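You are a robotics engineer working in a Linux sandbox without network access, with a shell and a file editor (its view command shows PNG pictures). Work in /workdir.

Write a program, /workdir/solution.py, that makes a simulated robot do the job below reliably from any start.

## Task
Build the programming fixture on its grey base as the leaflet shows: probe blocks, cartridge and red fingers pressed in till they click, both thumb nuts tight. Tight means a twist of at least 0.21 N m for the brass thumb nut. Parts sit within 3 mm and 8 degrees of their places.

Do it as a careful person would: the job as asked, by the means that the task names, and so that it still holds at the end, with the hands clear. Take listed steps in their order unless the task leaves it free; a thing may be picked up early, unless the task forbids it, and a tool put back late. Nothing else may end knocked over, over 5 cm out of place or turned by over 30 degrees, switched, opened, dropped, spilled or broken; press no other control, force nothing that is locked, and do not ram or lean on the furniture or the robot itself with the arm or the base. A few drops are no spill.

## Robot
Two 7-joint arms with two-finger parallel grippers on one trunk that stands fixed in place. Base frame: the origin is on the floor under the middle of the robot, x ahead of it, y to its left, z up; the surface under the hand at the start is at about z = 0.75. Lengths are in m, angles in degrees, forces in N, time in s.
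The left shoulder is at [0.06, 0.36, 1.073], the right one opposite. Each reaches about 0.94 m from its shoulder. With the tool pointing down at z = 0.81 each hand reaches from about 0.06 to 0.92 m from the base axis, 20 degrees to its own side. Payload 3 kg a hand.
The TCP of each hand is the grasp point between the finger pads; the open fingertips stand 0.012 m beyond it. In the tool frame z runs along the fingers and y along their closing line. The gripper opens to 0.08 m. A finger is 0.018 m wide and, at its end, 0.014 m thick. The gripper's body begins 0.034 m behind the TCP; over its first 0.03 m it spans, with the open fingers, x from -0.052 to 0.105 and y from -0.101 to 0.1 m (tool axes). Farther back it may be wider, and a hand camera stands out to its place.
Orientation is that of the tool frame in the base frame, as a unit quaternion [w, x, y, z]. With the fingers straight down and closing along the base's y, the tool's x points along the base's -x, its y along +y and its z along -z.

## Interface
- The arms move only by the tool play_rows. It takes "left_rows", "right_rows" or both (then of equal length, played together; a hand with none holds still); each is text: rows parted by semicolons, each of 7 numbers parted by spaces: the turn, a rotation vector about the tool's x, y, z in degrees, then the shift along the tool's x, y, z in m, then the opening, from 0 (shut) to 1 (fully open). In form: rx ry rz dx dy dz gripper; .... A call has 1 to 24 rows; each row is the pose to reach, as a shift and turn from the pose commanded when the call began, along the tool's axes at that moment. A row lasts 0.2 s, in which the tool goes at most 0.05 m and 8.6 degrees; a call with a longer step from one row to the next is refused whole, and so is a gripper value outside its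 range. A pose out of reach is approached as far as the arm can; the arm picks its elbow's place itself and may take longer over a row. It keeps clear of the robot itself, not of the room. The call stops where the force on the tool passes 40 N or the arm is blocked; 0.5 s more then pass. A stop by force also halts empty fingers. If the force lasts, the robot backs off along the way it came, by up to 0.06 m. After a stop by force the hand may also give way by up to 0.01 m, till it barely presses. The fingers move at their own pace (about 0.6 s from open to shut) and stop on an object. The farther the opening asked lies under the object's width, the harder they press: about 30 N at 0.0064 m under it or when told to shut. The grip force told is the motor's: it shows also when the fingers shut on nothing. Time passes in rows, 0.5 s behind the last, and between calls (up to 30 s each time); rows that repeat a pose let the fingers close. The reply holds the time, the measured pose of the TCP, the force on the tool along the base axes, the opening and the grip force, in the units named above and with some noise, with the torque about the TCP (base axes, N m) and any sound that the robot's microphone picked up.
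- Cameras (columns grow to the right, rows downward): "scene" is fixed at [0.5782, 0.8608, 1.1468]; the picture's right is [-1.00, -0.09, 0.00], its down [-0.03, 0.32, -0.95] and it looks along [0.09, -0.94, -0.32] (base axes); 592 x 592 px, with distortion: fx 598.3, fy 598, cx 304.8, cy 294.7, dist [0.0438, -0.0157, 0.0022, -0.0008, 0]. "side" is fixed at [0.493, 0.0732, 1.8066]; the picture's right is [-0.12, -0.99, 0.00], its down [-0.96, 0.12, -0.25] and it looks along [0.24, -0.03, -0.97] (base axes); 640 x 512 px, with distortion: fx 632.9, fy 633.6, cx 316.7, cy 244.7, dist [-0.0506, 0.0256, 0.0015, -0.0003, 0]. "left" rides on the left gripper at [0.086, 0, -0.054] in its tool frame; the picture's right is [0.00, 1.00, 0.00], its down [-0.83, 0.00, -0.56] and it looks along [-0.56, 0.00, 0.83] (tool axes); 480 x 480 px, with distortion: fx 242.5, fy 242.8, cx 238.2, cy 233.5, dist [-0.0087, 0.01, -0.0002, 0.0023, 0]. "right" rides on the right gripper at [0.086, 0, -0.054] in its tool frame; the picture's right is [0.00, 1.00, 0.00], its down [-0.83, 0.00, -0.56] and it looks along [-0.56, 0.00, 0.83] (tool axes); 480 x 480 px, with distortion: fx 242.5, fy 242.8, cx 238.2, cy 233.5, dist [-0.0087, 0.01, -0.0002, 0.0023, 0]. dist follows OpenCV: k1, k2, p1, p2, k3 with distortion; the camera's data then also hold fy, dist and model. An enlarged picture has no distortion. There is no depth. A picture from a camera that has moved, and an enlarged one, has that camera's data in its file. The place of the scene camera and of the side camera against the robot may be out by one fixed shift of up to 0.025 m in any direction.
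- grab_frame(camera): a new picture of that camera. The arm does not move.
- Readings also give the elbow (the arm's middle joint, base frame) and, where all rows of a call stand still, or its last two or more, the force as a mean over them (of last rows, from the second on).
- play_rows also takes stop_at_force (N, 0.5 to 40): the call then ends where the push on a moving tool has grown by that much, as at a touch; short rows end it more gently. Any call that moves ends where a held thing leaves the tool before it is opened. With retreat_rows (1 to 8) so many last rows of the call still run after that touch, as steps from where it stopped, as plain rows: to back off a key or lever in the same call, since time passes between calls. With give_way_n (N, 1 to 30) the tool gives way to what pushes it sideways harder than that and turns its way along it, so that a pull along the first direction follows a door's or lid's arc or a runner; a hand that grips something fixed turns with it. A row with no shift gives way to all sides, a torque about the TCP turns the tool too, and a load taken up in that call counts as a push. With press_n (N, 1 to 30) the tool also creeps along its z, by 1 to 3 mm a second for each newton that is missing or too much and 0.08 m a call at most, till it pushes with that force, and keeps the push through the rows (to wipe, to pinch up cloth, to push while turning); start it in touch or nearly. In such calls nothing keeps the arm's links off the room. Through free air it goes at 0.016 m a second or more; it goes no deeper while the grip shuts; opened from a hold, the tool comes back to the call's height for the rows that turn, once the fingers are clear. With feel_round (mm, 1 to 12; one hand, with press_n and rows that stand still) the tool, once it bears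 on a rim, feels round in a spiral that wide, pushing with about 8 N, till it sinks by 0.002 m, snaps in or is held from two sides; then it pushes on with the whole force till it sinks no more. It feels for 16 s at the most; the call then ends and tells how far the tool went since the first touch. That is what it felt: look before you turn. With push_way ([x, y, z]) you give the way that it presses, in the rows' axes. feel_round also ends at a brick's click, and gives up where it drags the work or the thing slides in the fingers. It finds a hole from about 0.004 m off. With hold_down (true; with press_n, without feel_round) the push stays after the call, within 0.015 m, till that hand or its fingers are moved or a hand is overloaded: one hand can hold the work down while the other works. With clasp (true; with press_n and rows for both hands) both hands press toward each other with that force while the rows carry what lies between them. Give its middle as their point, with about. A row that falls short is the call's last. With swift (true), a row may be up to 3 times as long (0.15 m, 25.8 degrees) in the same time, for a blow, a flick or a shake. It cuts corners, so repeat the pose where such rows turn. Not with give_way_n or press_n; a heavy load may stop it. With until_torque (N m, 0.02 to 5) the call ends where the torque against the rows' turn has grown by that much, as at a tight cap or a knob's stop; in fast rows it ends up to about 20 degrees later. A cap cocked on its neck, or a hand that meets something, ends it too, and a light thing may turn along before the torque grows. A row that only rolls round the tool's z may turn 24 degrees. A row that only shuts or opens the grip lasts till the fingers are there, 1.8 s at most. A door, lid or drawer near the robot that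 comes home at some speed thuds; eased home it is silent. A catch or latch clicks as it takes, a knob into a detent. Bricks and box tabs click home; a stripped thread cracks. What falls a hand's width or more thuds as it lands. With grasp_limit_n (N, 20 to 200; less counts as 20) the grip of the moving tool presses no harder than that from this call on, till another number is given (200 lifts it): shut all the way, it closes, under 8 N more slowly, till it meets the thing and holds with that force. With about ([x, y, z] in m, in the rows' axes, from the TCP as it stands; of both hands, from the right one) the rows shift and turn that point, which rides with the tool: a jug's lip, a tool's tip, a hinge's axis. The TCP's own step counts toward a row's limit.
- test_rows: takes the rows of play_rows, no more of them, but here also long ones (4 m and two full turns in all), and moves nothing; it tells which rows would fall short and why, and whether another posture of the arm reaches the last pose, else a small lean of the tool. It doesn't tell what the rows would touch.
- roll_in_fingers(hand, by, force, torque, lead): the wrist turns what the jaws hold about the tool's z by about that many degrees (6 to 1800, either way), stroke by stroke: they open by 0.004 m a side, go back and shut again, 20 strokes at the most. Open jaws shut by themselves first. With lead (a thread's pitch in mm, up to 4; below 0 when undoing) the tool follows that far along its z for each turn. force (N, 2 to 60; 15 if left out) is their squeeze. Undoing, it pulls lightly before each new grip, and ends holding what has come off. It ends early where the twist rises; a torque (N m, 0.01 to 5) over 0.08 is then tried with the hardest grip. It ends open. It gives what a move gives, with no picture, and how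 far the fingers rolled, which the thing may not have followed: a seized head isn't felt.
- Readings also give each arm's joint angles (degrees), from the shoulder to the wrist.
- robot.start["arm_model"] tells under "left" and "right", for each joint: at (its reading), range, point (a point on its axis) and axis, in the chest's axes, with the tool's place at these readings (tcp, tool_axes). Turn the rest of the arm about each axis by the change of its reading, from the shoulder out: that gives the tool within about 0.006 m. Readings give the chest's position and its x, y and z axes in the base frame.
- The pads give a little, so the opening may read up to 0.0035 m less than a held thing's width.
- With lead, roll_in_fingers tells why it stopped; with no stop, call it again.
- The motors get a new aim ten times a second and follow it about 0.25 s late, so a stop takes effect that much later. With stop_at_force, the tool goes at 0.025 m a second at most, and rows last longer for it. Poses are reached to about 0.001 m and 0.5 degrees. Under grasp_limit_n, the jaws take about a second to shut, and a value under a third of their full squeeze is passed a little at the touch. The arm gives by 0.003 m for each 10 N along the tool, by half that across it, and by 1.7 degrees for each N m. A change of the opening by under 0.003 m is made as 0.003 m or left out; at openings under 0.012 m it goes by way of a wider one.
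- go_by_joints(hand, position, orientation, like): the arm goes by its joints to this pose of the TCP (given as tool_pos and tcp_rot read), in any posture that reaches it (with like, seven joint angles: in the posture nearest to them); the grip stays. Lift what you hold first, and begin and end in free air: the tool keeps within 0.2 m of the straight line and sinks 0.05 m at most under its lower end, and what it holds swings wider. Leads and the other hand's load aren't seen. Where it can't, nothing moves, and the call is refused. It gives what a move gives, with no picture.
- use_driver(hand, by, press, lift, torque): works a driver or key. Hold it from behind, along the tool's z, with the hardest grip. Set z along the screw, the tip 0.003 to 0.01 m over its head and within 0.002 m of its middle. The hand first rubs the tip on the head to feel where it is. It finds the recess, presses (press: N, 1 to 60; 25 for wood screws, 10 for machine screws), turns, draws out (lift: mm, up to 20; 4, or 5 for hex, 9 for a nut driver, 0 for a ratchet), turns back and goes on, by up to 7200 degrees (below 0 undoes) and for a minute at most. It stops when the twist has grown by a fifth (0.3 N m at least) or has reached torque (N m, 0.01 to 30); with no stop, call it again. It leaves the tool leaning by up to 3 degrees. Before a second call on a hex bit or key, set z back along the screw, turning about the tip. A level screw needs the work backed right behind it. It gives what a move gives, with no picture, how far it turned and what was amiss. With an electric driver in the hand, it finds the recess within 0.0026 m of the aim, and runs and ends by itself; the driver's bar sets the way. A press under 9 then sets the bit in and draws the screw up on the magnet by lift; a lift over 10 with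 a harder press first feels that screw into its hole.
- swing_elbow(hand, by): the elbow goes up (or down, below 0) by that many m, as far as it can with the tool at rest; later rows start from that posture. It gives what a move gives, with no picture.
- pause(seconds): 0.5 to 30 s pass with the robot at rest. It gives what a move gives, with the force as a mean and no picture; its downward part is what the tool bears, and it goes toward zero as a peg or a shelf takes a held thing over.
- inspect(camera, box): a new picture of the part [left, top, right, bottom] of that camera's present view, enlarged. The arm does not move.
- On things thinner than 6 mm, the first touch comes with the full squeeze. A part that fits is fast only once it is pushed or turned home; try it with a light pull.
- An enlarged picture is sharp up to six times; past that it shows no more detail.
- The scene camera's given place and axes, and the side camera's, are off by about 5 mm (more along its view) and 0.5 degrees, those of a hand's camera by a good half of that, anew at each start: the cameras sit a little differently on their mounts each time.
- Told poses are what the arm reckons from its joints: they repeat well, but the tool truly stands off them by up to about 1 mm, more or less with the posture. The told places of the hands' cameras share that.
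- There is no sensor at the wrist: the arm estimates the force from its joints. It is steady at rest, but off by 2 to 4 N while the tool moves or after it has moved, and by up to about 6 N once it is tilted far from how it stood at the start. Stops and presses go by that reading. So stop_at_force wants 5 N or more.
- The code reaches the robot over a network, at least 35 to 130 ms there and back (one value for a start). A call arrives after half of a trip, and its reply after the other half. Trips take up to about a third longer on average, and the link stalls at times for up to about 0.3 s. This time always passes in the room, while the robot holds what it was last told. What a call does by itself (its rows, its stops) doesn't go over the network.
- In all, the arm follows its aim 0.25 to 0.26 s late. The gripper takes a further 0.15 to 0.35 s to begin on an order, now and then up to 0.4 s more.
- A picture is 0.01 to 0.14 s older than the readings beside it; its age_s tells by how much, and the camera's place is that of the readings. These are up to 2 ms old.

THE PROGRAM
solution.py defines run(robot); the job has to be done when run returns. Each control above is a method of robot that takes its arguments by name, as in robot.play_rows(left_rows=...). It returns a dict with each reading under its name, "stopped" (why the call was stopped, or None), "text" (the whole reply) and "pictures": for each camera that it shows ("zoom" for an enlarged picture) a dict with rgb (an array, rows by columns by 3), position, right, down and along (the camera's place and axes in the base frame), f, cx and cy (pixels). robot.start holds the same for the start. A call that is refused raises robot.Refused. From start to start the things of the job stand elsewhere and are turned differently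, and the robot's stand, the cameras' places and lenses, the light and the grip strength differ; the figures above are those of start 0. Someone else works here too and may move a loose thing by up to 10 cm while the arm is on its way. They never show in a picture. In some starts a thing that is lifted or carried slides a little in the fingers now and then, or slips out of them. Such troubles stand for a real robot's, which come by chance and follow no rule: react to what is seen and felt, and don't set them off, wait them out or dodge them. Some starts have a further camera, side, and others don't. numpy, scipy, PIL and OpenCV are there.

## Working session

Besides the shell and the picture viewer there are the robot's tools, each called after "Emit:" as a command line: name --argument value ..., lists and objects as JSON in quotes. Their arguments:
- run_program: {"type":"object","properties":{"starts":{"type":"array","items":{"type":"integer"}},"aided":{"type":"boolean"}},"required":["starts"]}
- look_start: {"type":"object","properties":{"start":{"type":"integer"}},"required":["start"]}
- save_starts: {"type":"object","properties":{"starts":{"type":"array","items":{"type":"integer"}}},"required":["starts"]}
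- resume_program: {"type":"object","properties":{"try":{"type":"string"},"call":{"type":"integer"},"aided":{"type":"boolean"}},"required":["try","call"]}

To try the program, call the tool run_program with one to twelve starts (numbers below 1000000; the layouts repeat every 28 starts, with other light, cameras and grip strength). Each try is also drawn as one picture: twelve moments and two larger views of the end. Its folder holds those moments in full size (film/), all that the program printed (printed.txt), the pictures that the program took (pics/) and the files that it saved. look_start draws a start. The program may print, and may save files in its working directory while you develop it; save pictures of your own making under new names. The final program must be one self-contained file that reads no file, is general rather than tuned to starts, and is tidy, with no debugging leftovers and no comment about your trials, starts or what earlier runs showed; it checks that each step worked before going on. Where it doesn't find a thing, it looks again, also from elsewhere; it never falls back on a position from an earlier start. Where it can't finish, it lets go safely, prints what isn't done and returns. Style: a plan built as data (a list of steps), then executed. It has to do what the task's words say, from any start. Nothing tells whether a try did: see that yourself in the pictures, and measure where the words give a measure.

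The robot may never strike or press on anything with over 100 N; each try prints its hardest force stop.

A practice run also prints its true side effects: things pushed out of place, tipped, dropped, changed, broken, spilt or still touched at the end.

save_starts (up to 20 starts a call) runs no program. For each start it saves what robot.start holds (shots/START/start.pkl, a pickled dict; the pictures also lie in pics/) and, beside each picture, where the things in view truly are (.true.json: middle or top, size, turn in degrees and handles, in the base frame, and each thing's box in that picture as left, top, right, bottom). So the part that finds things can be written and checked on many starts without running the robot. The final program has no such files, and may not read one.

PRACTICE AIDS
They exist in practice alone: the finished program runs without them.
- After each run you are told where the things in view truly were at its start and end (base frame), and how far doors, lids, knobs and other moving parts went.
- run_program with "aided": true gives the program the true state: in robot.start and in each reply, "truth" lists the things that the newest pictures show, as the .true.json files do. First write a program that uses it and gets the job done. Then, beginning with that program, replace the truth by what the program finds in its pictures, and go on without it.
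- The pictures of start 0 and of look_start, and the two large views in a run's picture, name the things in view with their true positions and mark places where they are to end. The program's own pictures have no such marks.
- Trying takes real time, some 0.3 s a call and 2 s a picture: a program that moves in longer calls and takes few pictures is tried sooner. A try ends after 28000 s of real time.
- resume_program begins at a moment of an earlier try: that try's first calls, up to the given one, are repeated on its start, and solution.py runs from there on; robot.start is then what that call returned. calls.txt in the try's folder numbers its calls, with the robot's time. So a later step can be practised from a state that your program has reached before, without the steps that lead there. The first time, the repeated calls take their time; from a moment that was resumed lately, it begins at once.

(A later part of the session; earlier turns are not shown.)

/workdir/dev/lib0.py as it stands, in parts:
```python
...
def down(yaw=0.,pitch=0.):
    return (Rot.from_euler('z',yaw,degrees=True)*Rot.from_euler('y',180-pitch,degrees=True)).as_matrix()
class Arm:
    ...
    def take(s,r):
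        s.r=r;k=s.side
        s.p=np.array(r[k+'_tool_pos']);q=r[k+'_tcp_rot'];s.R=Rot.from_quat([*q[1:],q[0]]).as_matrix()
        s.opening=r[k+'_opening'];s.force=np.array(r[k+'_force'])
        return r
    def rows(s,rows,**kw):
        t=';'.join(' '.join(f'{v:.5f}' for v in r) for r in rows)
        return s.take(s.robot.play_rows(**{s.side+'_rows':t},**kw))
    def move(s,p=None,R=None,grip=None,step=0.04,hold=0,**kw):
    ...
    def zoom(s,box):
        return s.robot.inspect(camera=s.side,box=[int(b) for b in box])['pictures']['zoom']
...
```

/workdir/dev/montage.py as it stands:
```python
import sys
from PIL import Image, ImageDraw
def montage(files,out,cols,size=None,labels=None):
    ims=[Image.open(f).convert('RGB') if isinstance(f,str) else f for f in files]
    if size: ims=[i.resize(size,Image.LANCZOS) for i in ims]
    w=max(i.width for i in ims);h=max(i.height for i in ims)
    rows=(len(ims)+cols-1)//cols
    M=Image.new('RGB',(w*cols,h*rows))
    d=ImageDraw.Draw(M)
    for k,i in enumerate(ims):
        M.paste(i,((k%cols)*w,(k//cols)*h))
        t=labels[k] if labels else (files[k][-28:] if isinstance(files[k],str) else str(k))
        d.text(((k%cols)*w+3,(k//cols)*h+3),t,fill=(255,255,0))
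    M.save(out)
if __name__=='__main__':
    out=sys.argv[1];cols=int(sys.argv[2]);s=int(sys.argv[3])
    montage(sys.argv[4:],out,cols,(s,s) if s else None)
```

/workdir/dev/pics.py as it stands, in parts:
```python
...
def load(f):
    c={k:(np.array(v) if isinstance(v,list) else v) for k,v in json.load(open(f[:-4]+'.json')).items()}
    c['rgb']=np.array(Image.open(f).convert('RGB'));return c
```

Emit:
run_program --starts '[0,1,6,21]' --aided true

```text
start 0: the program ran to its end; ended at 137 s after 174 calls; force stops 0; side effects: none; picture: runs/007_start0/film.png
truly, at the start (base frame, m): cream nest plate middle [0.658, 0.295, 0.769], turned -85.0 degrees; orange pressure bar middle [0.763, 0.304, 0.77], turned -85.0 degrees; short white sleeve middle [0.846, 0.39, 0.761], turned -85.0 degrees; long black sleeve middle [0.85, 0.338, 0.766], turned -85.0 degrees; short white sleeve middle [0.855, 0.286, 0.761], turned -85.0 degrees; long black sleeve middle [0.859, 0.234, 0.766], turned -85.0 degrees; steel locating pin middle [0.838, -0.173, 0.782], turned -100.0 degrees; steel locating pin middle [0.831, -0.213, 0.782], turned -100.0 degrees; steel locating pin middle [0.824, -0.252, 0.782], turned -100.0 degrees; steel locating pin middle [0.818, -0.292, 0.782], turned -100.0 degrees; brown probe block middle [0.708, -0.126, 0.762], turned -48.0 degrees; red pressure finger middle [0.811, -0.331, 0.773], turned -100.0 degrees; brass thumb nut middle [0.675, -0.188, 0.757], turned -70.0 degrees; brown probe block middle [0.62, -0.127, 0.762], turned -121.0 degrees; red pressure finger middle [0.804, -0.371, 0.773], turned -100.0 degrees; brass thumb nut middle [0.617, -0.253, 0.757], turned -76.0 degrees
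truly, at the end (base frame, m): cream nest plate middle [0.658, 0.295, 0.769], turned -85.0 degrees; orange pressure bar middle [0.763, 0.304, 0.77], turned -85.0 degrees; short white sleeve middle [0.846, 0.39, 0.761], turned -85.0 degrees; long black sleeve middle [0.85, 0.338, 0.766], turned -85.0 degrees; short white sleeve middle [0.855, 0.286, 0.761], turned -85.0 degrees; long black sleeve middle [0.859, 0.234, 0.766], turned -85.0 degrees; steel locating pin middle [0.838, -0.173, 0.782], turned -100.0 degrees; steel locating pin middle [0.831, -0.213, 0.782], turned -100.0 degrees; steel locating pin middle [0.824, -0.252, 0.782], turned -100.0 degrees; steel locating pin middle [0.818, -0.292, 0.782], turned -100.0 degrees; brown probe block middle [0.708, -0.126, 0.762], turned -48.0 degrees; red pressure finger middle [0.811, -0.331, 0.773], turned -100.0 degrees; brass thumb nut middle [0.675, -0.188, 0.757], turned -70.0 degrees; brown probe block middle [0.62, -0.127, 0.762], turned -121.0 degrees; red pressure finger middle [0.804, -0.371, 0.773], turned -100.0 degrees; brass thumb nut middle [0.617, -0.253, 0.757], turned -76.0 degrees

start 1: the program ran to its end; ended at 151 s after 174 calls; force stops 0; side effects: none; picture: runs/007_start1/film.png
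truly, at the start (base frame, m): cream nest plate middle [0.645, 0.384, 0.769], turned -98.0 degrees; orange pressure bar middle [0.749, 0.369, 0.77], turned -98.0 degrees; short white sleeve middle [0.849, 0.434, 0.761], turned -98.0 degrees; long black sleeve middle [0.841, 0.382, 0.766], turned -98.0 degrees; short white sleeve middle [0.834, 0.331, 0.761], turned -98.0 degrees; long black sleeve middle [0.827, 0.279, 0.766], turned -98.0 degrees; steel locating pin middle [0.876, -0.206, 0.782], turned -104.0 degrees; steel locating pin middle [0.866, -0.245, 0.782], turned -104.0 degrees; steel locating pin middle [0.856, -0.284, 0.782], turned -104.0 degrees; steel locating pin middle [0.846, -0.323, 0.782], turned -104.0 degrees; brown probe block middle [0.719, -0.175, 0.762], turned -61.0 degrees; red pressure finger middle [0.837, -0.362, 0.773], turned -104.0 degrees; brass thumb nut middle [0.643, -0.109, 0.757], turned -117.0 degrees; brown probe block middle [0.746, -0.286, 0.762], turned -97.0 degrees; red pressure finger middle [0.827, -0.401, 0.773], turned -104.0 degrees; brass thumb nut middle [0.641, -0.172, 0.757], turned -118.0 degrees
truly, at the end (base frame, m): cream nest plate middle [0.645, 0.384, 0.769], turned -98.0 degrees; orange pressure bar middle [0.749, 0.369, 0.77], turned -98.0 degrees; short white sleeve middle [0.849, 0.434, 0.761], turned -98.0 degrees; long black sleeve middle [0.841, 0.382, 0.766], turned -98.0 degrees; short white sleeve middle [0.834, 0.331, 0.761], turned -98.0 degrees; long black sleeve middle [0.827, 0.279, 0.766], turned -98.0 degrees; steel locating pin middle [0.876, -0.206, 0.782], turned -104.0 degrees; steel locating pin middle [0.866, -0.245, 0.782], turned -104.0 degrees; steel locating pin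 middle [0.856, -0.284, 0.782], turned -104.0 degrees; steel locating pin middle [0.846, -0.323, 0.782], turned -104.0 degrees; brown probe block middle [0.719, -0.175, 0.762], turned -61.0 degrees; red pressure finger middle [0.837, -0.362, 0.773], turned -104.0 degrees; brass thumb nut middle [0.643, -0.109, 0.757], turned -117.0 degrees; brown probe block middle [0.746, -0.286, 0.762], turned -97.0 degrees; red pressure finger middle [0.827, -0.401, 0.773], turned -104.0 degrees; brass thumb nut middle [0.641, -0.172, 0.757], turned -118.0 degrees

start 6: the program ran to its end; ended at 145 s after 174 calls; force stops 0; side effects: none; picture: runs/007_start6/film.png
truly, at the start (base frame, m): cream nest plate middle [0.612, 0.303, 0.769], turned -97.0 degrees; orange pressure bar middle [0.716, 0.289, 0.77], turned -97.0 degrees; short white sleeve middle [0.815, 0.355, 0.761], turned -97.0 degrees; long black sleeve middle [0.808, 0.304, 0.766], turned -97.0 degrees; short white sleeve middle [0.802, 0.252, 0.761], turned -97.0 degrees; long black sleeve middle [0.795, 0.201, 0.766], turned -97.0 degrees; steel locating pin middle [0.883, -0.169, 0.782], turned -113.0 degrees; steel locating pin middle [0.867, -0.205, 0.782], turned -113.0 degrees; steel locating pin middle [0.851, -0.242, 0.782], turned -113.0 degrees; steel locating pin middle [0.836, -0.279, 0.782], turned -113.0 degrees; brown probe block middle [0.694, -0.116, 0.762], turned -99.0 degrees; red pressure finger middle [0.82, -0.316, 0.773], turned -113.0 degrees; brass thumb nut middle [0.627, -0.185, 0.757], turned -103.0 degrees; brown probe block middle [0.695, -0.213, 0.762], turned -72.0 degrees; red pressure finger middle [0.805, -0.353, 0.773], turned -113.0 degrees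; brass thumb nut middle [0.667, -0.29, 0.757], turned -62.0 degrees
truly, at the end (base frame, m): cream nest plate middle [0.612, 0.303, 0.769], turned -97.0 degrees; orange pressure bar middle [0.716, 0.289, 0.77], turned -97.0 degrees; short white sleeve middle [0.815, 0.355, 0.761], turned -97.0 degrees; long black sleeve middle [0.808, 0.304, 0.766], turned -97.0 degrees; short white sleeve middle [0.802, 0.252, 0.761], turned -97.0 degrees; long black sleeve middle [0.795, 0.201, 0.766], turned -97.0 degrees; steel locating pin middle [0.883, -0.169, 0.782], turned -113.0 degrees; steel locating pin middle [0.867, -0.205, 0.782], turned -113.0 degrees; steel locating pin middle [0.851, -0.242, 0.782], turned -113.0 degrees; steel locating pin middle [0.836, -0.279, 0.782], turned -113.0 degrees; brown probe block middle [0.694, -0.116, 0.762], turned -99.0 degrees; red pressure finger middle [0.82, -0.316, 0.773], turned -113.0 degrees; brass thumb nut middle [0.627, -0.185, 0.757], turned -103.0 degrees; brown probe block middle [0.695, -0.213, 0.762], turned -72.0 degrees; red pressure finger middle [0.805, -0.353, 0.773], turned -113.0 degrees; brass thumb nut middle [0.667, -0.29, 0.757], turned -62.0 degrees

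start 21: the program ran to its end; ended at 154 s after 174 calls; force stops 0; side effects: none; picture: runs/007_start21/film.png
truly, at the start (base frame, m): cream nest plate middle [0.653, 0.387, 0.769], turned -117.0 degrees; orange pressure bar middle [0.747, 0.34, 0.77], turned -117.0 degrees; short white sleeve middle [0.862, 0.369, 0.761], turned -117.0 degrees; long black sleeve middle [0.839, 0.322, 0.766], turned -117.0 degrees; short white sleeve middle [0.815, 0.276, 0.761], turned -117.0 degrees; long black sleeve middle [0.792, 0.23, 0.766], turned -117.0 degrees; steel locating pin middle [0.854, -0.197, 0.782], turned -94.0 degrees; steel locating pin middle [0.851, -0.237, 0.782], turned -94.0 degrees; steel locating pin middle [0.848, -0.277, 0.782], turned -94.0 degrees; steel locating pin middle [0.846, -0.317, 0.782], turned -94.0 degrees; brown probe block middle [0.678, -0.174, 0.762], turned -77.0 degrees; red pressure finger middle [0.843, -0.357, 0.773], turned -94.0 degrees; brass thumb nut middle [0.621, -0.186, 0.757], turned -80.0 degrees; brown probe block middle [0.689, -0.231, 0.762], turned -107.0 degrees; red pressure finger middle [0.84, -0.397, 0.773], turned -94.0 degrees; brass thumb nut middle [0.572, -0.18, 0.757], turned -93.0 degrees
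truly, at the end (base frame, m): cream nest plate middle [0.653, 0.387, 0.769], turned -117.0 degrees; orange pressure bar middle [0.747, 0.34, 0.77], turned -117.0 degrees; short white sleeve middle [0.862, 0.369, 0.761], turned -117.0 degrees; long black sleeve middle [0.839, 0.322, 0.766], turned -117.0 degrees; short white sleeve middle [0.815, 0.276, 0.761], turned -117.0 degrees; long black sleeve middle [0.792, 0.23, 0.766], turned -117.0 degrees; steel locating pin middle [0.854, -0.197, 0.782], turned -94.0 degrees; steel locating pin middle [0.851, -0.237, 0.782], turned -94.0 degrees; steel locating pin middle [0.848, -0.277, 0.782], turned -94.0 degrees; steel locating pin middle [0.846, -0.317, 0.782], turned -94.0 degrees; brown probe block middle [0.678, -0.174, 0.762], turned -77.0 degrees; red pressure finger middle [0.843, -0.357, 0.773], turned -94.0 degrees; brass thumb nut middle [0.621, -0.186, 0.757], turned -80.0 degrees; brown probe block middle [0.689, -0.231, 0.762], turned -107.0 degrees; red pressure finger middle [0.84, -0.397, 0.773], turned -94.0 degrees; brass thumb nut middle [0.572, -0.18, 0.757], turned -93.0 degrees
```

```bash
cd /workdir; ls runs/007_start0; python3 - <<'E'
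import sys,pickle; sys.path.insert(0,'dev')
from montage import montage
from PIL import Image
import numpy as np
from scipy.spatial.transform import Rotation as Rot
ims=[]
for s in (0,1,6,21):
    L=pickle.load(open(f'runs/007_start{s}/log.pkl','rb'))
    V=[e for e in L if e['tag'] in('roll','move')]
    ims+=[Image.fromarray(e['pic']['rgb']) for e in V[0:7:2]+V[15:22:3]]+[Image.fromarray([e for e in L if e['tag']=='finger'][2]['pic']['rgb'])]
    for side in ('left','right'):
        X=[]
        for e in V:
            if e['side']!=side: continue
            r=e['r'];c=e['pic'];q=r[side+'_tcp_rot'];R=Rot.from_quat([*q[1:],q[0]]).as_matrix()
            X.append(np.r_[R.T@(c['position']-r[side+'_tool_pos'])*1000,R.T@c['along'],R.T@c['right']])
            if s==0 and e['tag']=='roll': print(side,r[side+'_tool_pos'],r[side+'_joint angles'],r[side+'_force'])
        print(s,side,np.round(np.mean(X,0),4),np.round(np.std(X,0)[:4],3))
montage(ims,'dev/m.png',8,(240,240))
E
```

```text
calls.txt
film
film.png
log.pkl
pics
printed.txt
solution.py
left [0.7526, 0.0496, 0.9028] [3.3, 43.5, 24.9, 89.4, -27.8, 34.5, -84.0] [1.3, 1.7, 1.1]
left [0.7528, 0.0494, 0.9025] [10.0, 41.7, 16.6, 90.0, -18.5, 32.7, -44.0] [0.7, 1.1, 1.4]
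left [0.7525, 0.0499, 0.9028] [17.1, 40.5, 8.2, 90.6, -8.9, 31.4, -5.0] [0.1, 1.8, -0.2]
left [0.7522, 0.0496, 0.9024] [24.7, 40.1, -0.7, 90.8, 0.8, 31.0, 34.5] [1.3, 1.6, 1.8]
left [0.7525, 0.0496, 0.9025] [32.0, 40.6, -9.2, 90.5, 10.8, 31.5, 73.5] [1.6, 1.9, 0.6]
left [0.7521, 0.0499, 0.9025] [39.3, 41.9, -17.9, 90.1, 20.2, 32.9, 113.1] [2.0, 1.7, 0.6]
left [0.7518, 0.05, 0.9028] [74.8, 79.2, -80.3, 85.2, 88.9, 66.6, 118.6] [1.8, 0.7, -0.5]
0 left [ 8.62271e+01  2.09500e-01 -5.41344e+01 -5.62900e-01  0.00000e+00
  8.26500e-01  3.00000e-04  1.00000e+00  1.00000e-04] [0.301 0.289 0.195 0.001]
right [0.7542, 0.0164, 0.9043] [37.3, 46.4, -11.4, 80.3, 12.9, 36.5, 92.9] [0.3, 0.0, -1.8]
right [0.7544, 0.0165, 0.904] [30.8, 45.7, -2.9, 80.7, 3.5, 35.6, 53.1] [1.0, -0.2, -2.3]
right [0.7543, 0.0161, 0.9041] [24.0, 45.9, 5.6, 80.6, -5.9, 35.9, 13.1] [2.3, -0.3, -1.2]
right [0.754, 0.0159, 0.9039] [17.6, 46.6, 13.9, 80.6, -15.3, 36.3, -26.6] [2.6, 0.0, -1.2]
right [0.7543, 0.0162, 0.9038] [11.7, 48.3, 22.0, 79.8, -24.3, 38.1, -67.0] [1.7, 0.0, -1.1]
right [0.754, 0.016, 0.9037] [6.1, 50.2, 29.6, 79.7, -32.8, 39.2, -108.1] [1.3, -0.5, -2.5]
right [0.7545, 0.0161, 0.9039] [1.8, 52.9, 36.5, 78.4, -40.3, 42.4, -149.8] [0.7, -1.3, -1.9]
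0 right [ 8.56699e+01  1.12400e-01 -5.39565e+01 -5.62800e-01 -6.00000e-04
  8.26600e-01  4.00000e-04  1.00000e+00  1.00000e-03] [0.576 0.551 0.275 0.001]
1 left [ 8.61227e+01 -9.95000e-02 -5.40773e+01 -5.62000e-01  3.00000e-04
  8.27200e-01  1.00000e-03  1.00000e+00  3.00000e-04] [0.164 0.307 0.17  0.001]
1 right [ 8.66854e+01 -1.86800e-01 -5.45105e+01 -5.61700e-01  5.00000e-04
  8.27300e-01  6.00000e-04  1.00000e+00 -2.00000e-04] [0.503 0.579 0.227 0.001]
6 left [ 8.61543e+01 -8.32000e-02 -5.40833e+01 -5.62600e-01 -6.00000e-04
  8.26700e-01  1.00000e-04  1.00000e+00  8.00000e-04] [0.268 0.199 0.104 0.001]
6 right [ 8.66015e+01 -7.86000e-02 -5.46631e+01 -5.62100e-01 -4.00000e-04
  8.27100e-01  2.00000e-04  1.00000e+00  7.00000e-04] [0.489 0.536 0.152 0.001]
21 left [ 8.62562e+01 -2.13600e-01 -5.39283e+01 -5.63000e-01 -1.00000e-04
  8.26500e-01 -1.00000e-04  1.00000e+00  0.00000e+00] [0.27  0.288 0.34  0.001]
21 right [ 8.66817e+01  2.55000e-02 -5.46194e+01 -5.62600e-01 -4.00000e-04
  8.26700e-01 -4.00000e-04  1.00000e+00  2.00000e-04] [0.549 0.52  0.192 0.001]
```

View /workdir/dev/m.png

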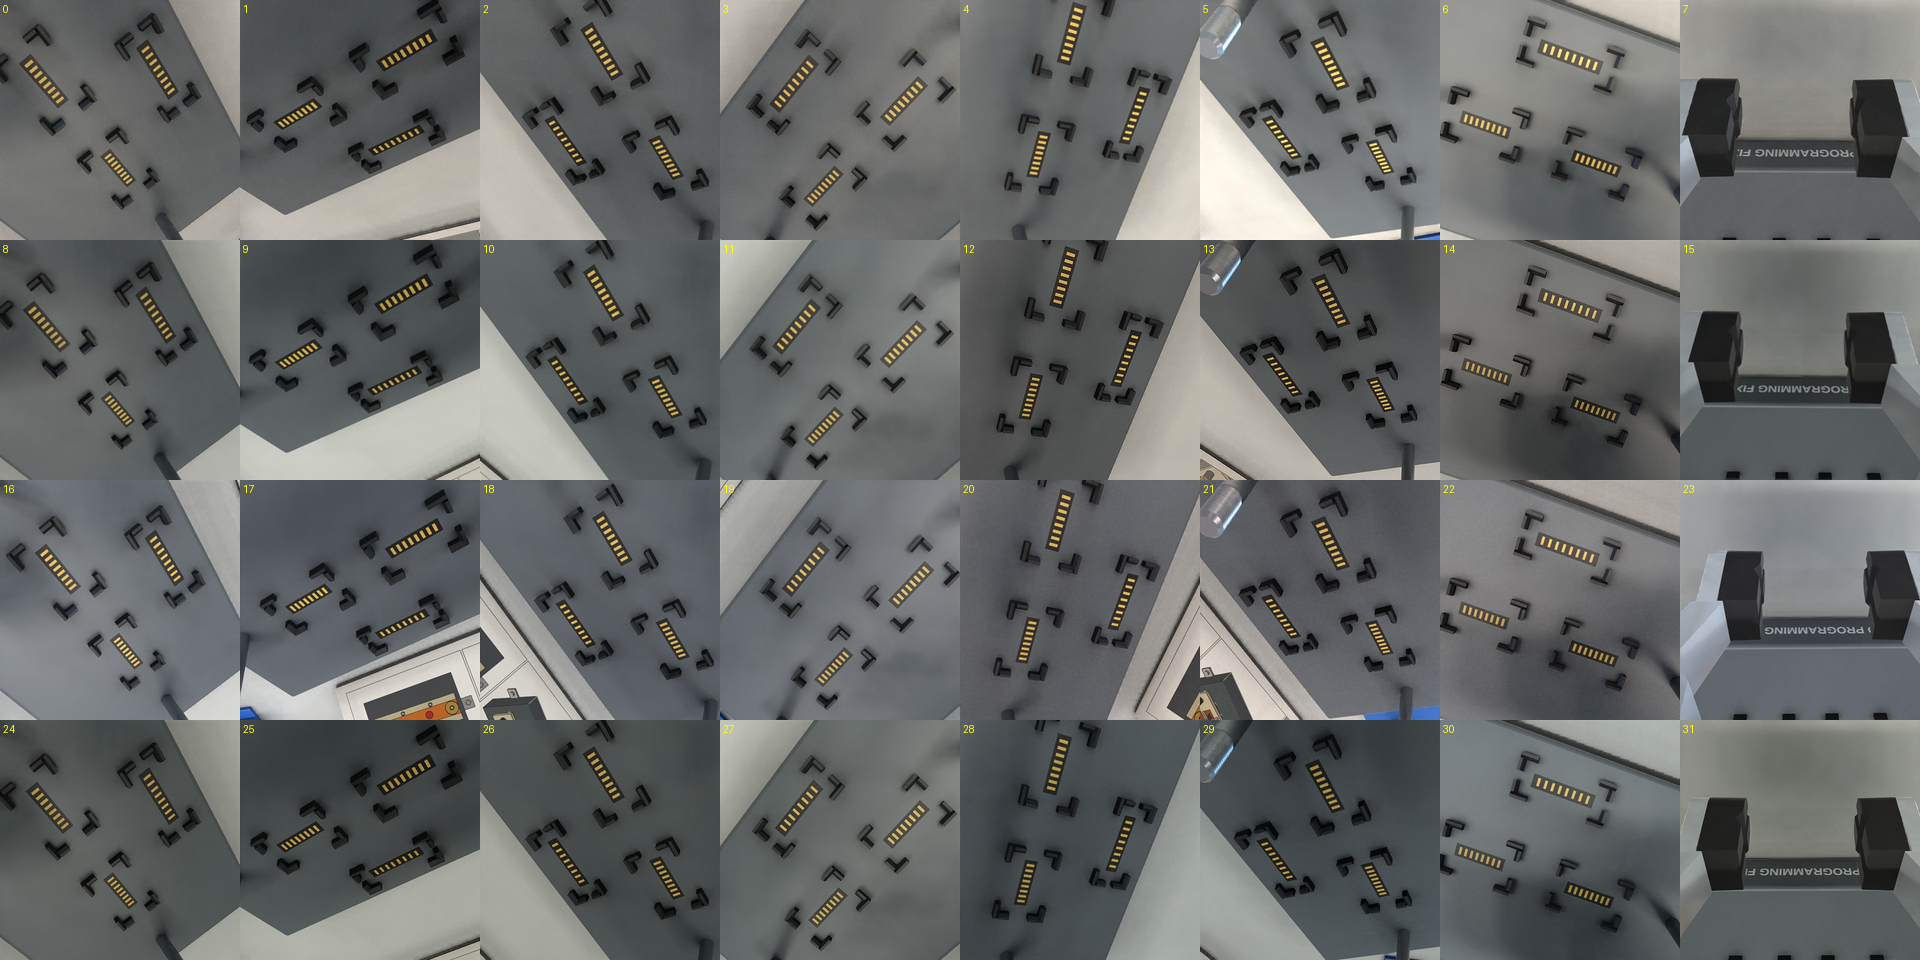

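```bash
cd /workdir; cat > dev/cal.py <<'E'
import sys,pickle; sys.path.insert(0,'dev')
import numpy as np,cv2
from scipy import ndimage as ndi
from scipy.spatial.transform import Rotation as Rot
from scipy.optimize import least_squares
np.set_printoptions(precision=3,suppress=True,linewidth=170)
def camR(c):
    M=np.c_[c['right'],c['down'],c['along']];U,_,V=np.linalg.svd(M);return U@V
def pads(c):
    im=c['rgb'].astype(float);g=ndi.gaussian_filter(im[...,0]-im[...,2],0.6)
    lab,n=ndi.label(g>45);out=[]
    for i,sl in enumerate(ndi.find_objects(lab)):
        m=lab==i+1
        if m.sum()<12 or m.sum()>400 or min(sl[0].start,sl[1].start)<2 or max(sl[0].stop,sl[1].stop)>478: continue
        m=ndi.binary_dilation(m,iterations=1);w=np.clip(g,0,None)*m
        y,x=ndi.center_of_mass(w);out.append((x,y))
    return np.array(out)
def hit(c,u,z):
    d=np.c_[(u[:,0]-c['cx'])/c['f'],(u[:,1]-c['cy'])/c['f'],np.ones(len(u))]@camR(c).T
    return c['position']+d*((z-c['position'][2])/d[:,2])[:,None]
def labelled(c):
    u=pads(c);P=hit(c,u,0.78);k=np.linalg.norm(P[:,:2]-[0.79,0.035],axis=1)<0.07;u=u[k];P=P[k]
    if len(u)!=24: return None
    far=P[:,0]>P[:,0].mean()
    o=np.lexsort((P[:,1],far));return u[o]
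def model(g):
    k=np.arange(8)-3.5
    return np.array([(0,s*g[0]+j*g[1],0) for s in(-1,1) for j in k]+[(g[2],j*g[3]+g[4],0) for j in k])
def toolpose(e):
    r=e['r'];s=e['side'];q=r[s+'_tcp_rot'];return np.array(r[s+'_tool_pos']),Rot.from_quat([*q[1:],q[0]]).as_matrix()
if __name__=='__main__':
  for s in (0,1,6,21):
    L=pickle.load(open(f'runs/007_start{s}/log.pkl','rb'))
    for side in ('left','right'):
        V=[e for e in L if e['tag'] in('roll','move') and e['side']==side]
        A=np.vstack([np.c_[toolpose(e)[1],np.eye(3)] for e in V]);b=np.concatenate([e['pic']['position']-toolpose(e)[0] for e in V])*1000
        x=np.linalg.lstsq(A,b,rcond=None)[0];print(s,side,'told cam in tool, world offset',x,'res',np.std(A@x-b).round(3))
        D=[(e['pic'],labelled(e['pic'])) for e in V];D=[d for d in D if d[1] is not None]
        def res(x):
            M=Rot.from_rotvec(x[9:12]).apply(model(x[12:17]))+x[6:9];o=[]
            for c,u in D:
                R=camR(c);p=c['position']+R@x[:3];R=R@Rot.from_rotvec(x[3:6]).as_matrix()
                d=(M-p)@R;o.append(np.c_[d[:,0]/d[:,2]*c['f']*(1+x[17])+c['cx'],d[:,1]/d[:,2]*c['f']*(1+x[17])+c['cy']]-u)
            return np.ravel(o)
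        x0=np.r_[np.zeros(6),0.775,0.035,0.78,0,0,0,0.03,0.0033,0.05,0.0043,0,0]
        r=least_squares(res,x0,x_scale=1e-3);x=r.x
        print('   n',len(D),'rms px',r.fun.std().round(2),'t',x[:3]*1e3,'r',np.degrees(x[3:6]),'B',x[6:9]*1e3,np.degrees(x[9:12]),'g',x[12:17]*1e3,'f%',round(x[17]*100,2))
E
python3 dev/cal.py
```

```text
0 left told cam in tool, world offset [ 86.172  -0.045 -54.597   0.205   0.391  -0.483] res 0.148
   n 14 rms px 0.37 t [0.324 2.502 5.972] r [-0.062 -0.008 -0.17 ] B [770.414  40.308 780.582] [ 0.056 -0.033 -0.056] g [31.976  3.152 47.973  3.837 -0.029] f% 0.17
0 right told cam in tool, world offset [ 86.179  -0.023 -54.068   0.639   0.693   0.175] res 0.166
   n 14 rms px 0.33 t [-1.633  3.006  0.908] r [0.138 0.249 0.139] B [771.566  40.898 781.417] [-0.092 -0.003  0.029] g [32.013  3.155 47.994  3.839  0.037] f% 0.44
1 left told cam in tool, world offset [ 86.15    0.054 -53.829  -0.125  -0.237   0.259] res 0.179
   n 14 rms px 0.44 t [ 0.647  2.328 -0.478] r [-0.05   0.034 -0.302] B [769.8    39.776 780.174] [-0.014  0.121  0.103] g [31.993  3.154 48.033  3.84  -0.006] f% 0.02
1 right told cam in tool, world offset [ 86.246  -0.01  -53.731  -0.707  -0.806   0.5  ] res 0.155
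   n 15 rms px 0.46 t [0.328 1.688 0.533] r [-0.03   0.1   -0.076] B [769.032  39.257 780.672] [-0.075  0.061  0.053] g [32.018  3.155 48.041  3.842  0.005] f% 0.09
6 left told cam in tool, world offset [ 86.214   0.058 -54.556   0.171  -0.334  -0.407] res 0.145
   n 15 rms px 0.36 t [-5.025  3.001 -2.568] r [0.369 0.197 0.024] B [770.325  40.008 780.468] [-0.036  0.091  0.026] g [31.98   3.152 47.965  3.837 -0.009] f% 0.04
6 right told cam in tool, world offset [ 86.17    0.031 -53.969  -0.732  -0.681   0.42 ] res 0.135
   n 14 rms px 0.35 t [1.145 1.302 0.768] r [ 0.448  0.15  -0.018] B [768.666  39.257 780.189] [-0.111  0.179 -0.078] g [32.001  3.154 47.99   3.837  0.05 ] f% 0.8
21 left told cam in tool, world offset [ 86.267  -0.012 -53.869  -0.115  -0.335   0.073] res 0.248
   n 15 rms px 0.36 t [-1.28   0.565  0.921] r [-0.359  0.129  0.068] B [770.078  39.821 780.409] [-0.03  -0.114 -0.056] g [31.959  3.15  47.912  3.834 -0.008] f% 0.11
21 right told cam in tool, world offset [ 86.233  -0.052 -53.829  -0.965  -0.431   0.494] res 0.163
   n 15 rms px 0.37 t [ 2.139 -0.867 -0.045] r [0.068 0.313 0.287] B [768.94   39.325 780.43 ] [ 0.003  0.03  -0.069] g [32.02   3.156 48.038  3.84   0.042] f% 0.4
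```

```bash
cd /workdir; cat > dev/cal2.py <<'E'
from cal import *
G=[0.032,0.003154,0.048,0.003839,0]
a=np.arctan2(0.5625,0.8268)
RC=np.array([[0,-np.cos(a),-np.sin(a)],[1,0,0],[0,-np.sin(a),np.cos(a)]]);TC=np.array([0.0862,0,-0.054])
def solve(D,mode,freef=False):
    def res(x):
        M=Rot.from_rotvec([0,0,x[9]]).apply(model(G))+x[6:9];o=[]
        for e,u in D:
            c=e['pic'];R=camR(c);p=c['position'] if mode=='cam' else toolpose(e)[0]+R@RC.T@TC
            p=p+R@x[:3];R=R@Rot.from_rotvec(x[3:6]).as_matrix();f=c['f']*(1+x[10]*freef)
            d=(M-p)@R;o.append(np.c_[d[:,0]/d[:,2]*f+c['cx'],d[:,1]/d[:,2]*f+c['cy']]-u)
        return np.ravel(o)
    return least_squares(res,np.r_[np.zeros(6),0.775,0.035,0.78,0,0],x_scale=1e-3)
if __name__=='__main__':
  for s in (0,1,6,21):
    L=pickle.load(open(f'runs/007_start{s}/log.pkl','rb'))
    for side in ('left','right'):
        V=[e for e in L if e['tag'] in('roll','move') and e['side']==side]
        D=[(e,labelled(e['pic'])) for e in V];D=[d for d in D if d[1] is not None]
        for mode,ff in (('cam',0),('tool',0),('tool',1)):
            r=solve(D,mode,ff);x=r.x
            print(s,side,mode,'rms',r.fun.std().round(2),'t',x[:3]*1e3,'r',np.degrees(x[3:6]),'B',x[6:9]*1e3,np.degrees(x[9]).round(3),round(x[10]*100,2))
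        # free poses + intrinsics
        def res(x):
            M=model(G)+[0.77,0.04,0.7802];o=[]
            for i,(e,u) in enumerate(D):
                c=e['pic'];y=x[4+6*i:10+6*i];R=camR(c);p=c['position']+R@y[:3];R=R@Rot.from_rotvec(y[3:]).as_matrix()
                d=(M-p)@R;o.append(np.c_[(d[:,0]/d[:,2]*(1+x[0])+x[2])*c['f']+c['cx'],(d[:,1]/d[:,2]*(1+x[1])+x[3])*c['f']+c['cy']]-u)
            return np.ravel(o)
        r=least_squares(res,np.zeros(4+6*len(D)),x_scale=1e-3)
        print('      free: rms',r.fun.std().round(3),'f% ',r.x[:2]*100,'c px',r.x[2:4]*242.5,'sd',(np.sqrt(np.diag(np.linalg.inv(r.jac.T@r.jac)))[:4]*r.fun.std()*[100,100,242,242]))
E
python3 dev/cal2.py; python3 -c "
import pickle
for i in (0,1,6,21):
  s=pickle.load(open(f'/workdir/shots/{i}/start.pkl','rb'))
  for k in ('left','right'): c=s['pictures'][k];print(c['f'],c['fy'],c['cx'],c['cy'],c['dist'])"
```

```text
0 left cam rms 0.38 t [0.336 2.411 6.243] r [-0.085 -0.011 -0.173] B [770.416  40.305 780.555] -0.083 0.0
0 left tool rms 0.49 t [0.277 2.97  5.816] r [-0.018  0.048 -0.353] B [770.106  39.98  780.942] 0.11 0.0
0 left tool rms 0.49 t [0.262 2.884 6.222] r [-0.041  0.052 -0.353] B [770.107  39.977 780.941] 0.114 -0.21
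      free: rms 0.057 f%  [0.028 0.064] c px [-0.078 -0.215] sd [0.14  0.116 0.074 0.397]
0 right cam rms 0.34 t [-1.585  2.805  1.765] r [0.085 0.236 0.142] B [771.566  40.898 781.419] 0.064 0.0
0 right tool rms 0.45 t [-1.125  2.094  1.747] r [-0.087  0.121  0.073] B [770.898  40.283 780.959] 0.065 0.0
0 right tool rms 0.45 t [-1.083  1.984  2.319] r [-0.116  0.109  0.074] B [770.9    40.285 780.957] 0.059 -0.29
      free: rms 0.05 f%  [ 0.032 -0.007] c px [-0.155  0.161] sd [0.151 0.11  0.075 0.455]
1 left cam rms 0.44 t [ 0.627  2.239 -0.454] r [-0.073  0.038 -0.297] B [769.813  39.771 780.132] 0.108 0.0
1 left tool rms 0.48 t [ 2.127  2.207 -0.35 ] r [-0.103 -0.334 -0.27 ] B [769.891  40.111 780.261] -0.089 0.0
1 left tool rms 0.48 t [ 2.129  2.214 -0.382] r [-0.101 -0.335 -0.27 ] B [769.89   40.111 780.262] -0.089 0.02
      free: rms 0.042 f%  [0.122 0.133] c px [-0.159  0.106] sd [0.112 0.095 0.061 0.307]
1 right cam rms 0.46 t [0.314 1.604 0.728] r [-0.054  0.103 -0.073] B [769.04   39.25  780.679] 0.068 0.0
1 right tool rms 0.36 t [0.435 1.646 0.784] r [ 0.005  0.074 -0.021] B [769.836  40.112 780.233] 0.007 0.0
1 right tool rms 0.36 t [0.424 1.676 0.63 ] r [ 0.013  0.077 -0.021] B [769.836  40.111 780.233] 0.009 0.08
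      free: rms 0.045 f%  [0.04  0.053] c px [-0.053 -0.024] sd [0.127 0.092 0.068 0.399]
6 left cam rms 0.36 t [-5.066  2.876 -2.576] r [0.339 0.205 0.035] B [770.326  40.002 780.401] 0.031 0.0
6 left tool rms 0.38 t [-5.748  3.044 -3.159] r [0.306 0.397 0.083] B [770.121  40.409 780.773] 0.082 0.0
6 left tool rms 0.38 t [-5.749  2.992 -2.919] r [0.293 0.397 0.083] B [770.121  40.407 780.773] 0.084 -0.12
      free: rms 0.045 f%  [0.04  0.059] c px [-0.075 -0.042] sd [0.113 0.096 0.067 0.328]
6 right cam rms 0.38 t [1.275 0.782 2.288] r [ 0.316  0.116 -0.025] B [768.681  39.271 780.101] -0.046 0.0
6 right tool rms 0.47 t [0.972 0.605 2.398] r [ 0.339  0.238 -0.161] B [769.409  39.987 779.264] 0.139 0.0
6 right tool rms 0.47 t [0.978 0.59  2.477] r [ 0.335  0.237 -0.161] B [769.409  39.988 779.264] 0.138 -0.04
      free: rms 0.047 f%  [0.1   0.055] c px [-0.096  0.191] sd [0.142 0.106 0.073 0.414]
21 left cam rms 0.37 t [-1.283  0.535  1.042] r [-0.364  0.13   0.069] B [770.064  39.816 780.384] -0.055 0.0
21 left tool rms 0.45 t [-1.269  1.861  1.06 ] r [0.02  0.105 0.096] B [770.164  40.147 780.227] -0.114 0.0
21 left tool rms 0.45 t [-1.273  1.826  1.223] r [0.011 0.107 0.096] B [770.164  40.146 780.228] -0.113 -0.08
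      free: rms 0.044 f%  [0.06  0.057] c px [-0.22  -0.068] sd [0.108 0.09  0.061 0.316]
21 right cam rms 0.38 t [ 2.196 -0.986  0.803] r [0.035 0.298 0.286] B [768.947  39.331 780.45 ] -0.06 0.0
21 right tool rms 0.41 t [ 2.343 -1.217  1.191] r [0.051 0.246 0.215] B [769.931  39.778 779.715] -0.02 0.0
21 right tool rms 0.4 t [ 2.367 -1.299  1.627] r [0.03  0.239 0.215] B [769.933  39.78  779.715] -0.024 -0.22
      free: rms 0.048 f%  [-0.216 -0.076] c px [-0.19  -0.896] sd [0.133 0.098 0.075 0.409]
242.5 242.8 238.2 233.5 [-0.0087  0.01   -0.0002  0.0023  0.    ]
242.5 242.8 238.2 233.5 [-0.0087  0.01   -0.0002  0.0023  0.    ]
242.5 242.8 238.2 233.5 [-0.0087  0.01   -0.0002  0.0023  0.    ]
242.5 242.8 238.2 233.5 [-0.0087  0.01   -0.0002  0.0023  0.    ]
242.5 242.8 238.2 233.5 [-0.0087  0.01   -0.0002  0.0023  0.    ]
242.5 242.8 238.2 233.5 [-0.0087  0.01   -0.0002  0.0023  0.    ]
242.5 242.8 238.2 233.5 [-0.0087  0.01   -0.0002  0.0023  0.    ]
242.5 242.8 238.2 233.5 [-0.0087  0.01   -0.0002  0.0023  0.    ]
```

```bash
cd /workdir; python3 - <<'E'
import sys,pickle; sys.path.insert(0,'dev')
from montage import montage
from cal2 import *
from PIL import Image
ims=[]
for s in (0,6):
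    L=pickle.load(open(f'runs/007_start{s}/log.pkl','rb'))
    side='left'
    V=[e for e in L if e['tag'] in('roll','move') and e['side']==side]
    D=[(e,labelled(e['pic'])) for e in V];D=[d for d in D if d[1] is not None]
    x=solve(D,'tool').x;p=TC+RC@x[:3];R=RC@Rot.from_rotvec(x[3:6]).as_matrix()
    for e in [e for e in L if e['tag']=='finger' and e['side']==side]:
        c=e['pic'];im=(255*(c['rgb']/255)**0.6).astype(np.uint8)
        for sy in (-1,1):
            for X in (-0.009,0.009):
                for Y in (0,0.014):
                    for Z in (0.012,-0.006):
                        d=(np.array([X,sy*(e['opening']/2+Y),Z])-p)@R
                        cv2.circle(im,(int(round(d[0]/d[2]*c['f']+c['cx'])),int(round(d[1]/d[2]*c['f']+c['cy']))),2,(255,0,0) if X>0 else (0,255,0),-1)
        ims.append(Image.fromarray(im))
montage(ims,'dev/m.png',4)
E
```

```text
(no output)
```

View /workdir/dev/m.png

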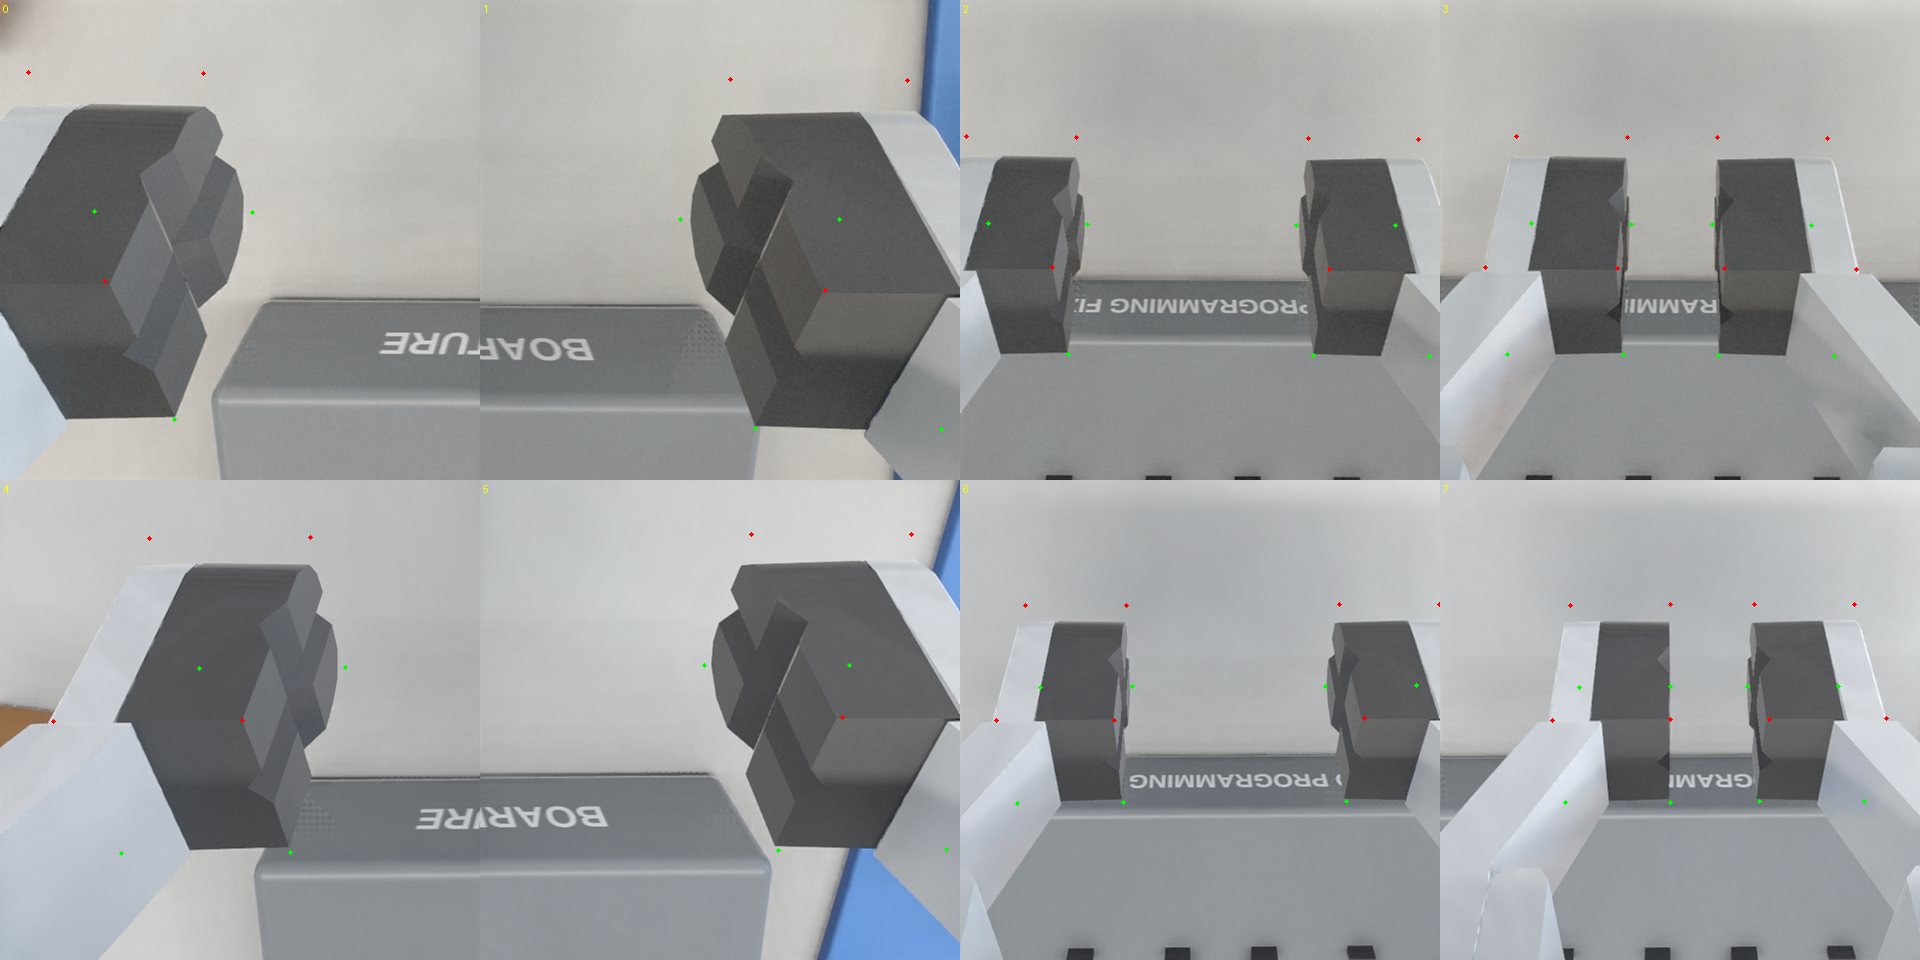

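```bash
cd /workdir
cat dev/lib0.py > solution.py; cat >> solution.py <<'E'
def run(robot):
    np.set_printoptions(precision=2,suppress=True,linewidth=150)
    A={s:Arm(robot,s) for s in ('left','right')}
    park={'left':[0.45,0.5,1.02],'right':[0.45,-0.5,1.02]}
    for s,a in A.items(): a.move(park[s],down())
    an=np.arctan2(0.5625,0.8268)
    RC=np.array([[0,-np.cos(an),-np.sin(an)],[1,0,0],[0,-np.sin(an),np.cos(an)]])
    def show(a,p,R,t):
        c=a.zoom([200,200,280,280]);a.R=Rot.from_matrix(np.c_[c['right'],c['down'],c['along']]@RC.T).as_matrix()
        print(t,(a.p-p)*1e3,Rot.from_matrix(a.R@R.T).as_rotvec(degrees=True),a.force,a.r['clock'])
    for s,p,R in (('right',[0.79,0.06,0.92],down(30,20)),('left',[0.77,0.08,0.92],down(-90,0))):
        a=A[s];p=np.array(p)
        for k in range(6):
            a.move(p,R,hold=1);show(a,p,R,'go')
        for k in range(3):
            a.rows([[0]*6+[1]]);show(a,p,R,'still')
        a.take(robot.pause(seconds=2));show(a,p,R,'pause')
        for k in range(6):
            d=np.array([0,0,-0.004]);p=p+d;d=a.R.T@d
            a.rows([[0,0,0,*(d*(i+1)/3),1] for i in range(3)],stop_at_force=8);show(a,p,R,'down')
        for k in range(6):
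            d=np.array([0.0002,0.0002,0]);p=p+d;d=a.R.T@d
            a.rows([[0,0,0,*d,1]]);show(a,p,R,'tiny')
        a.move(park[s],down())
E
```

```text
(no output)
```

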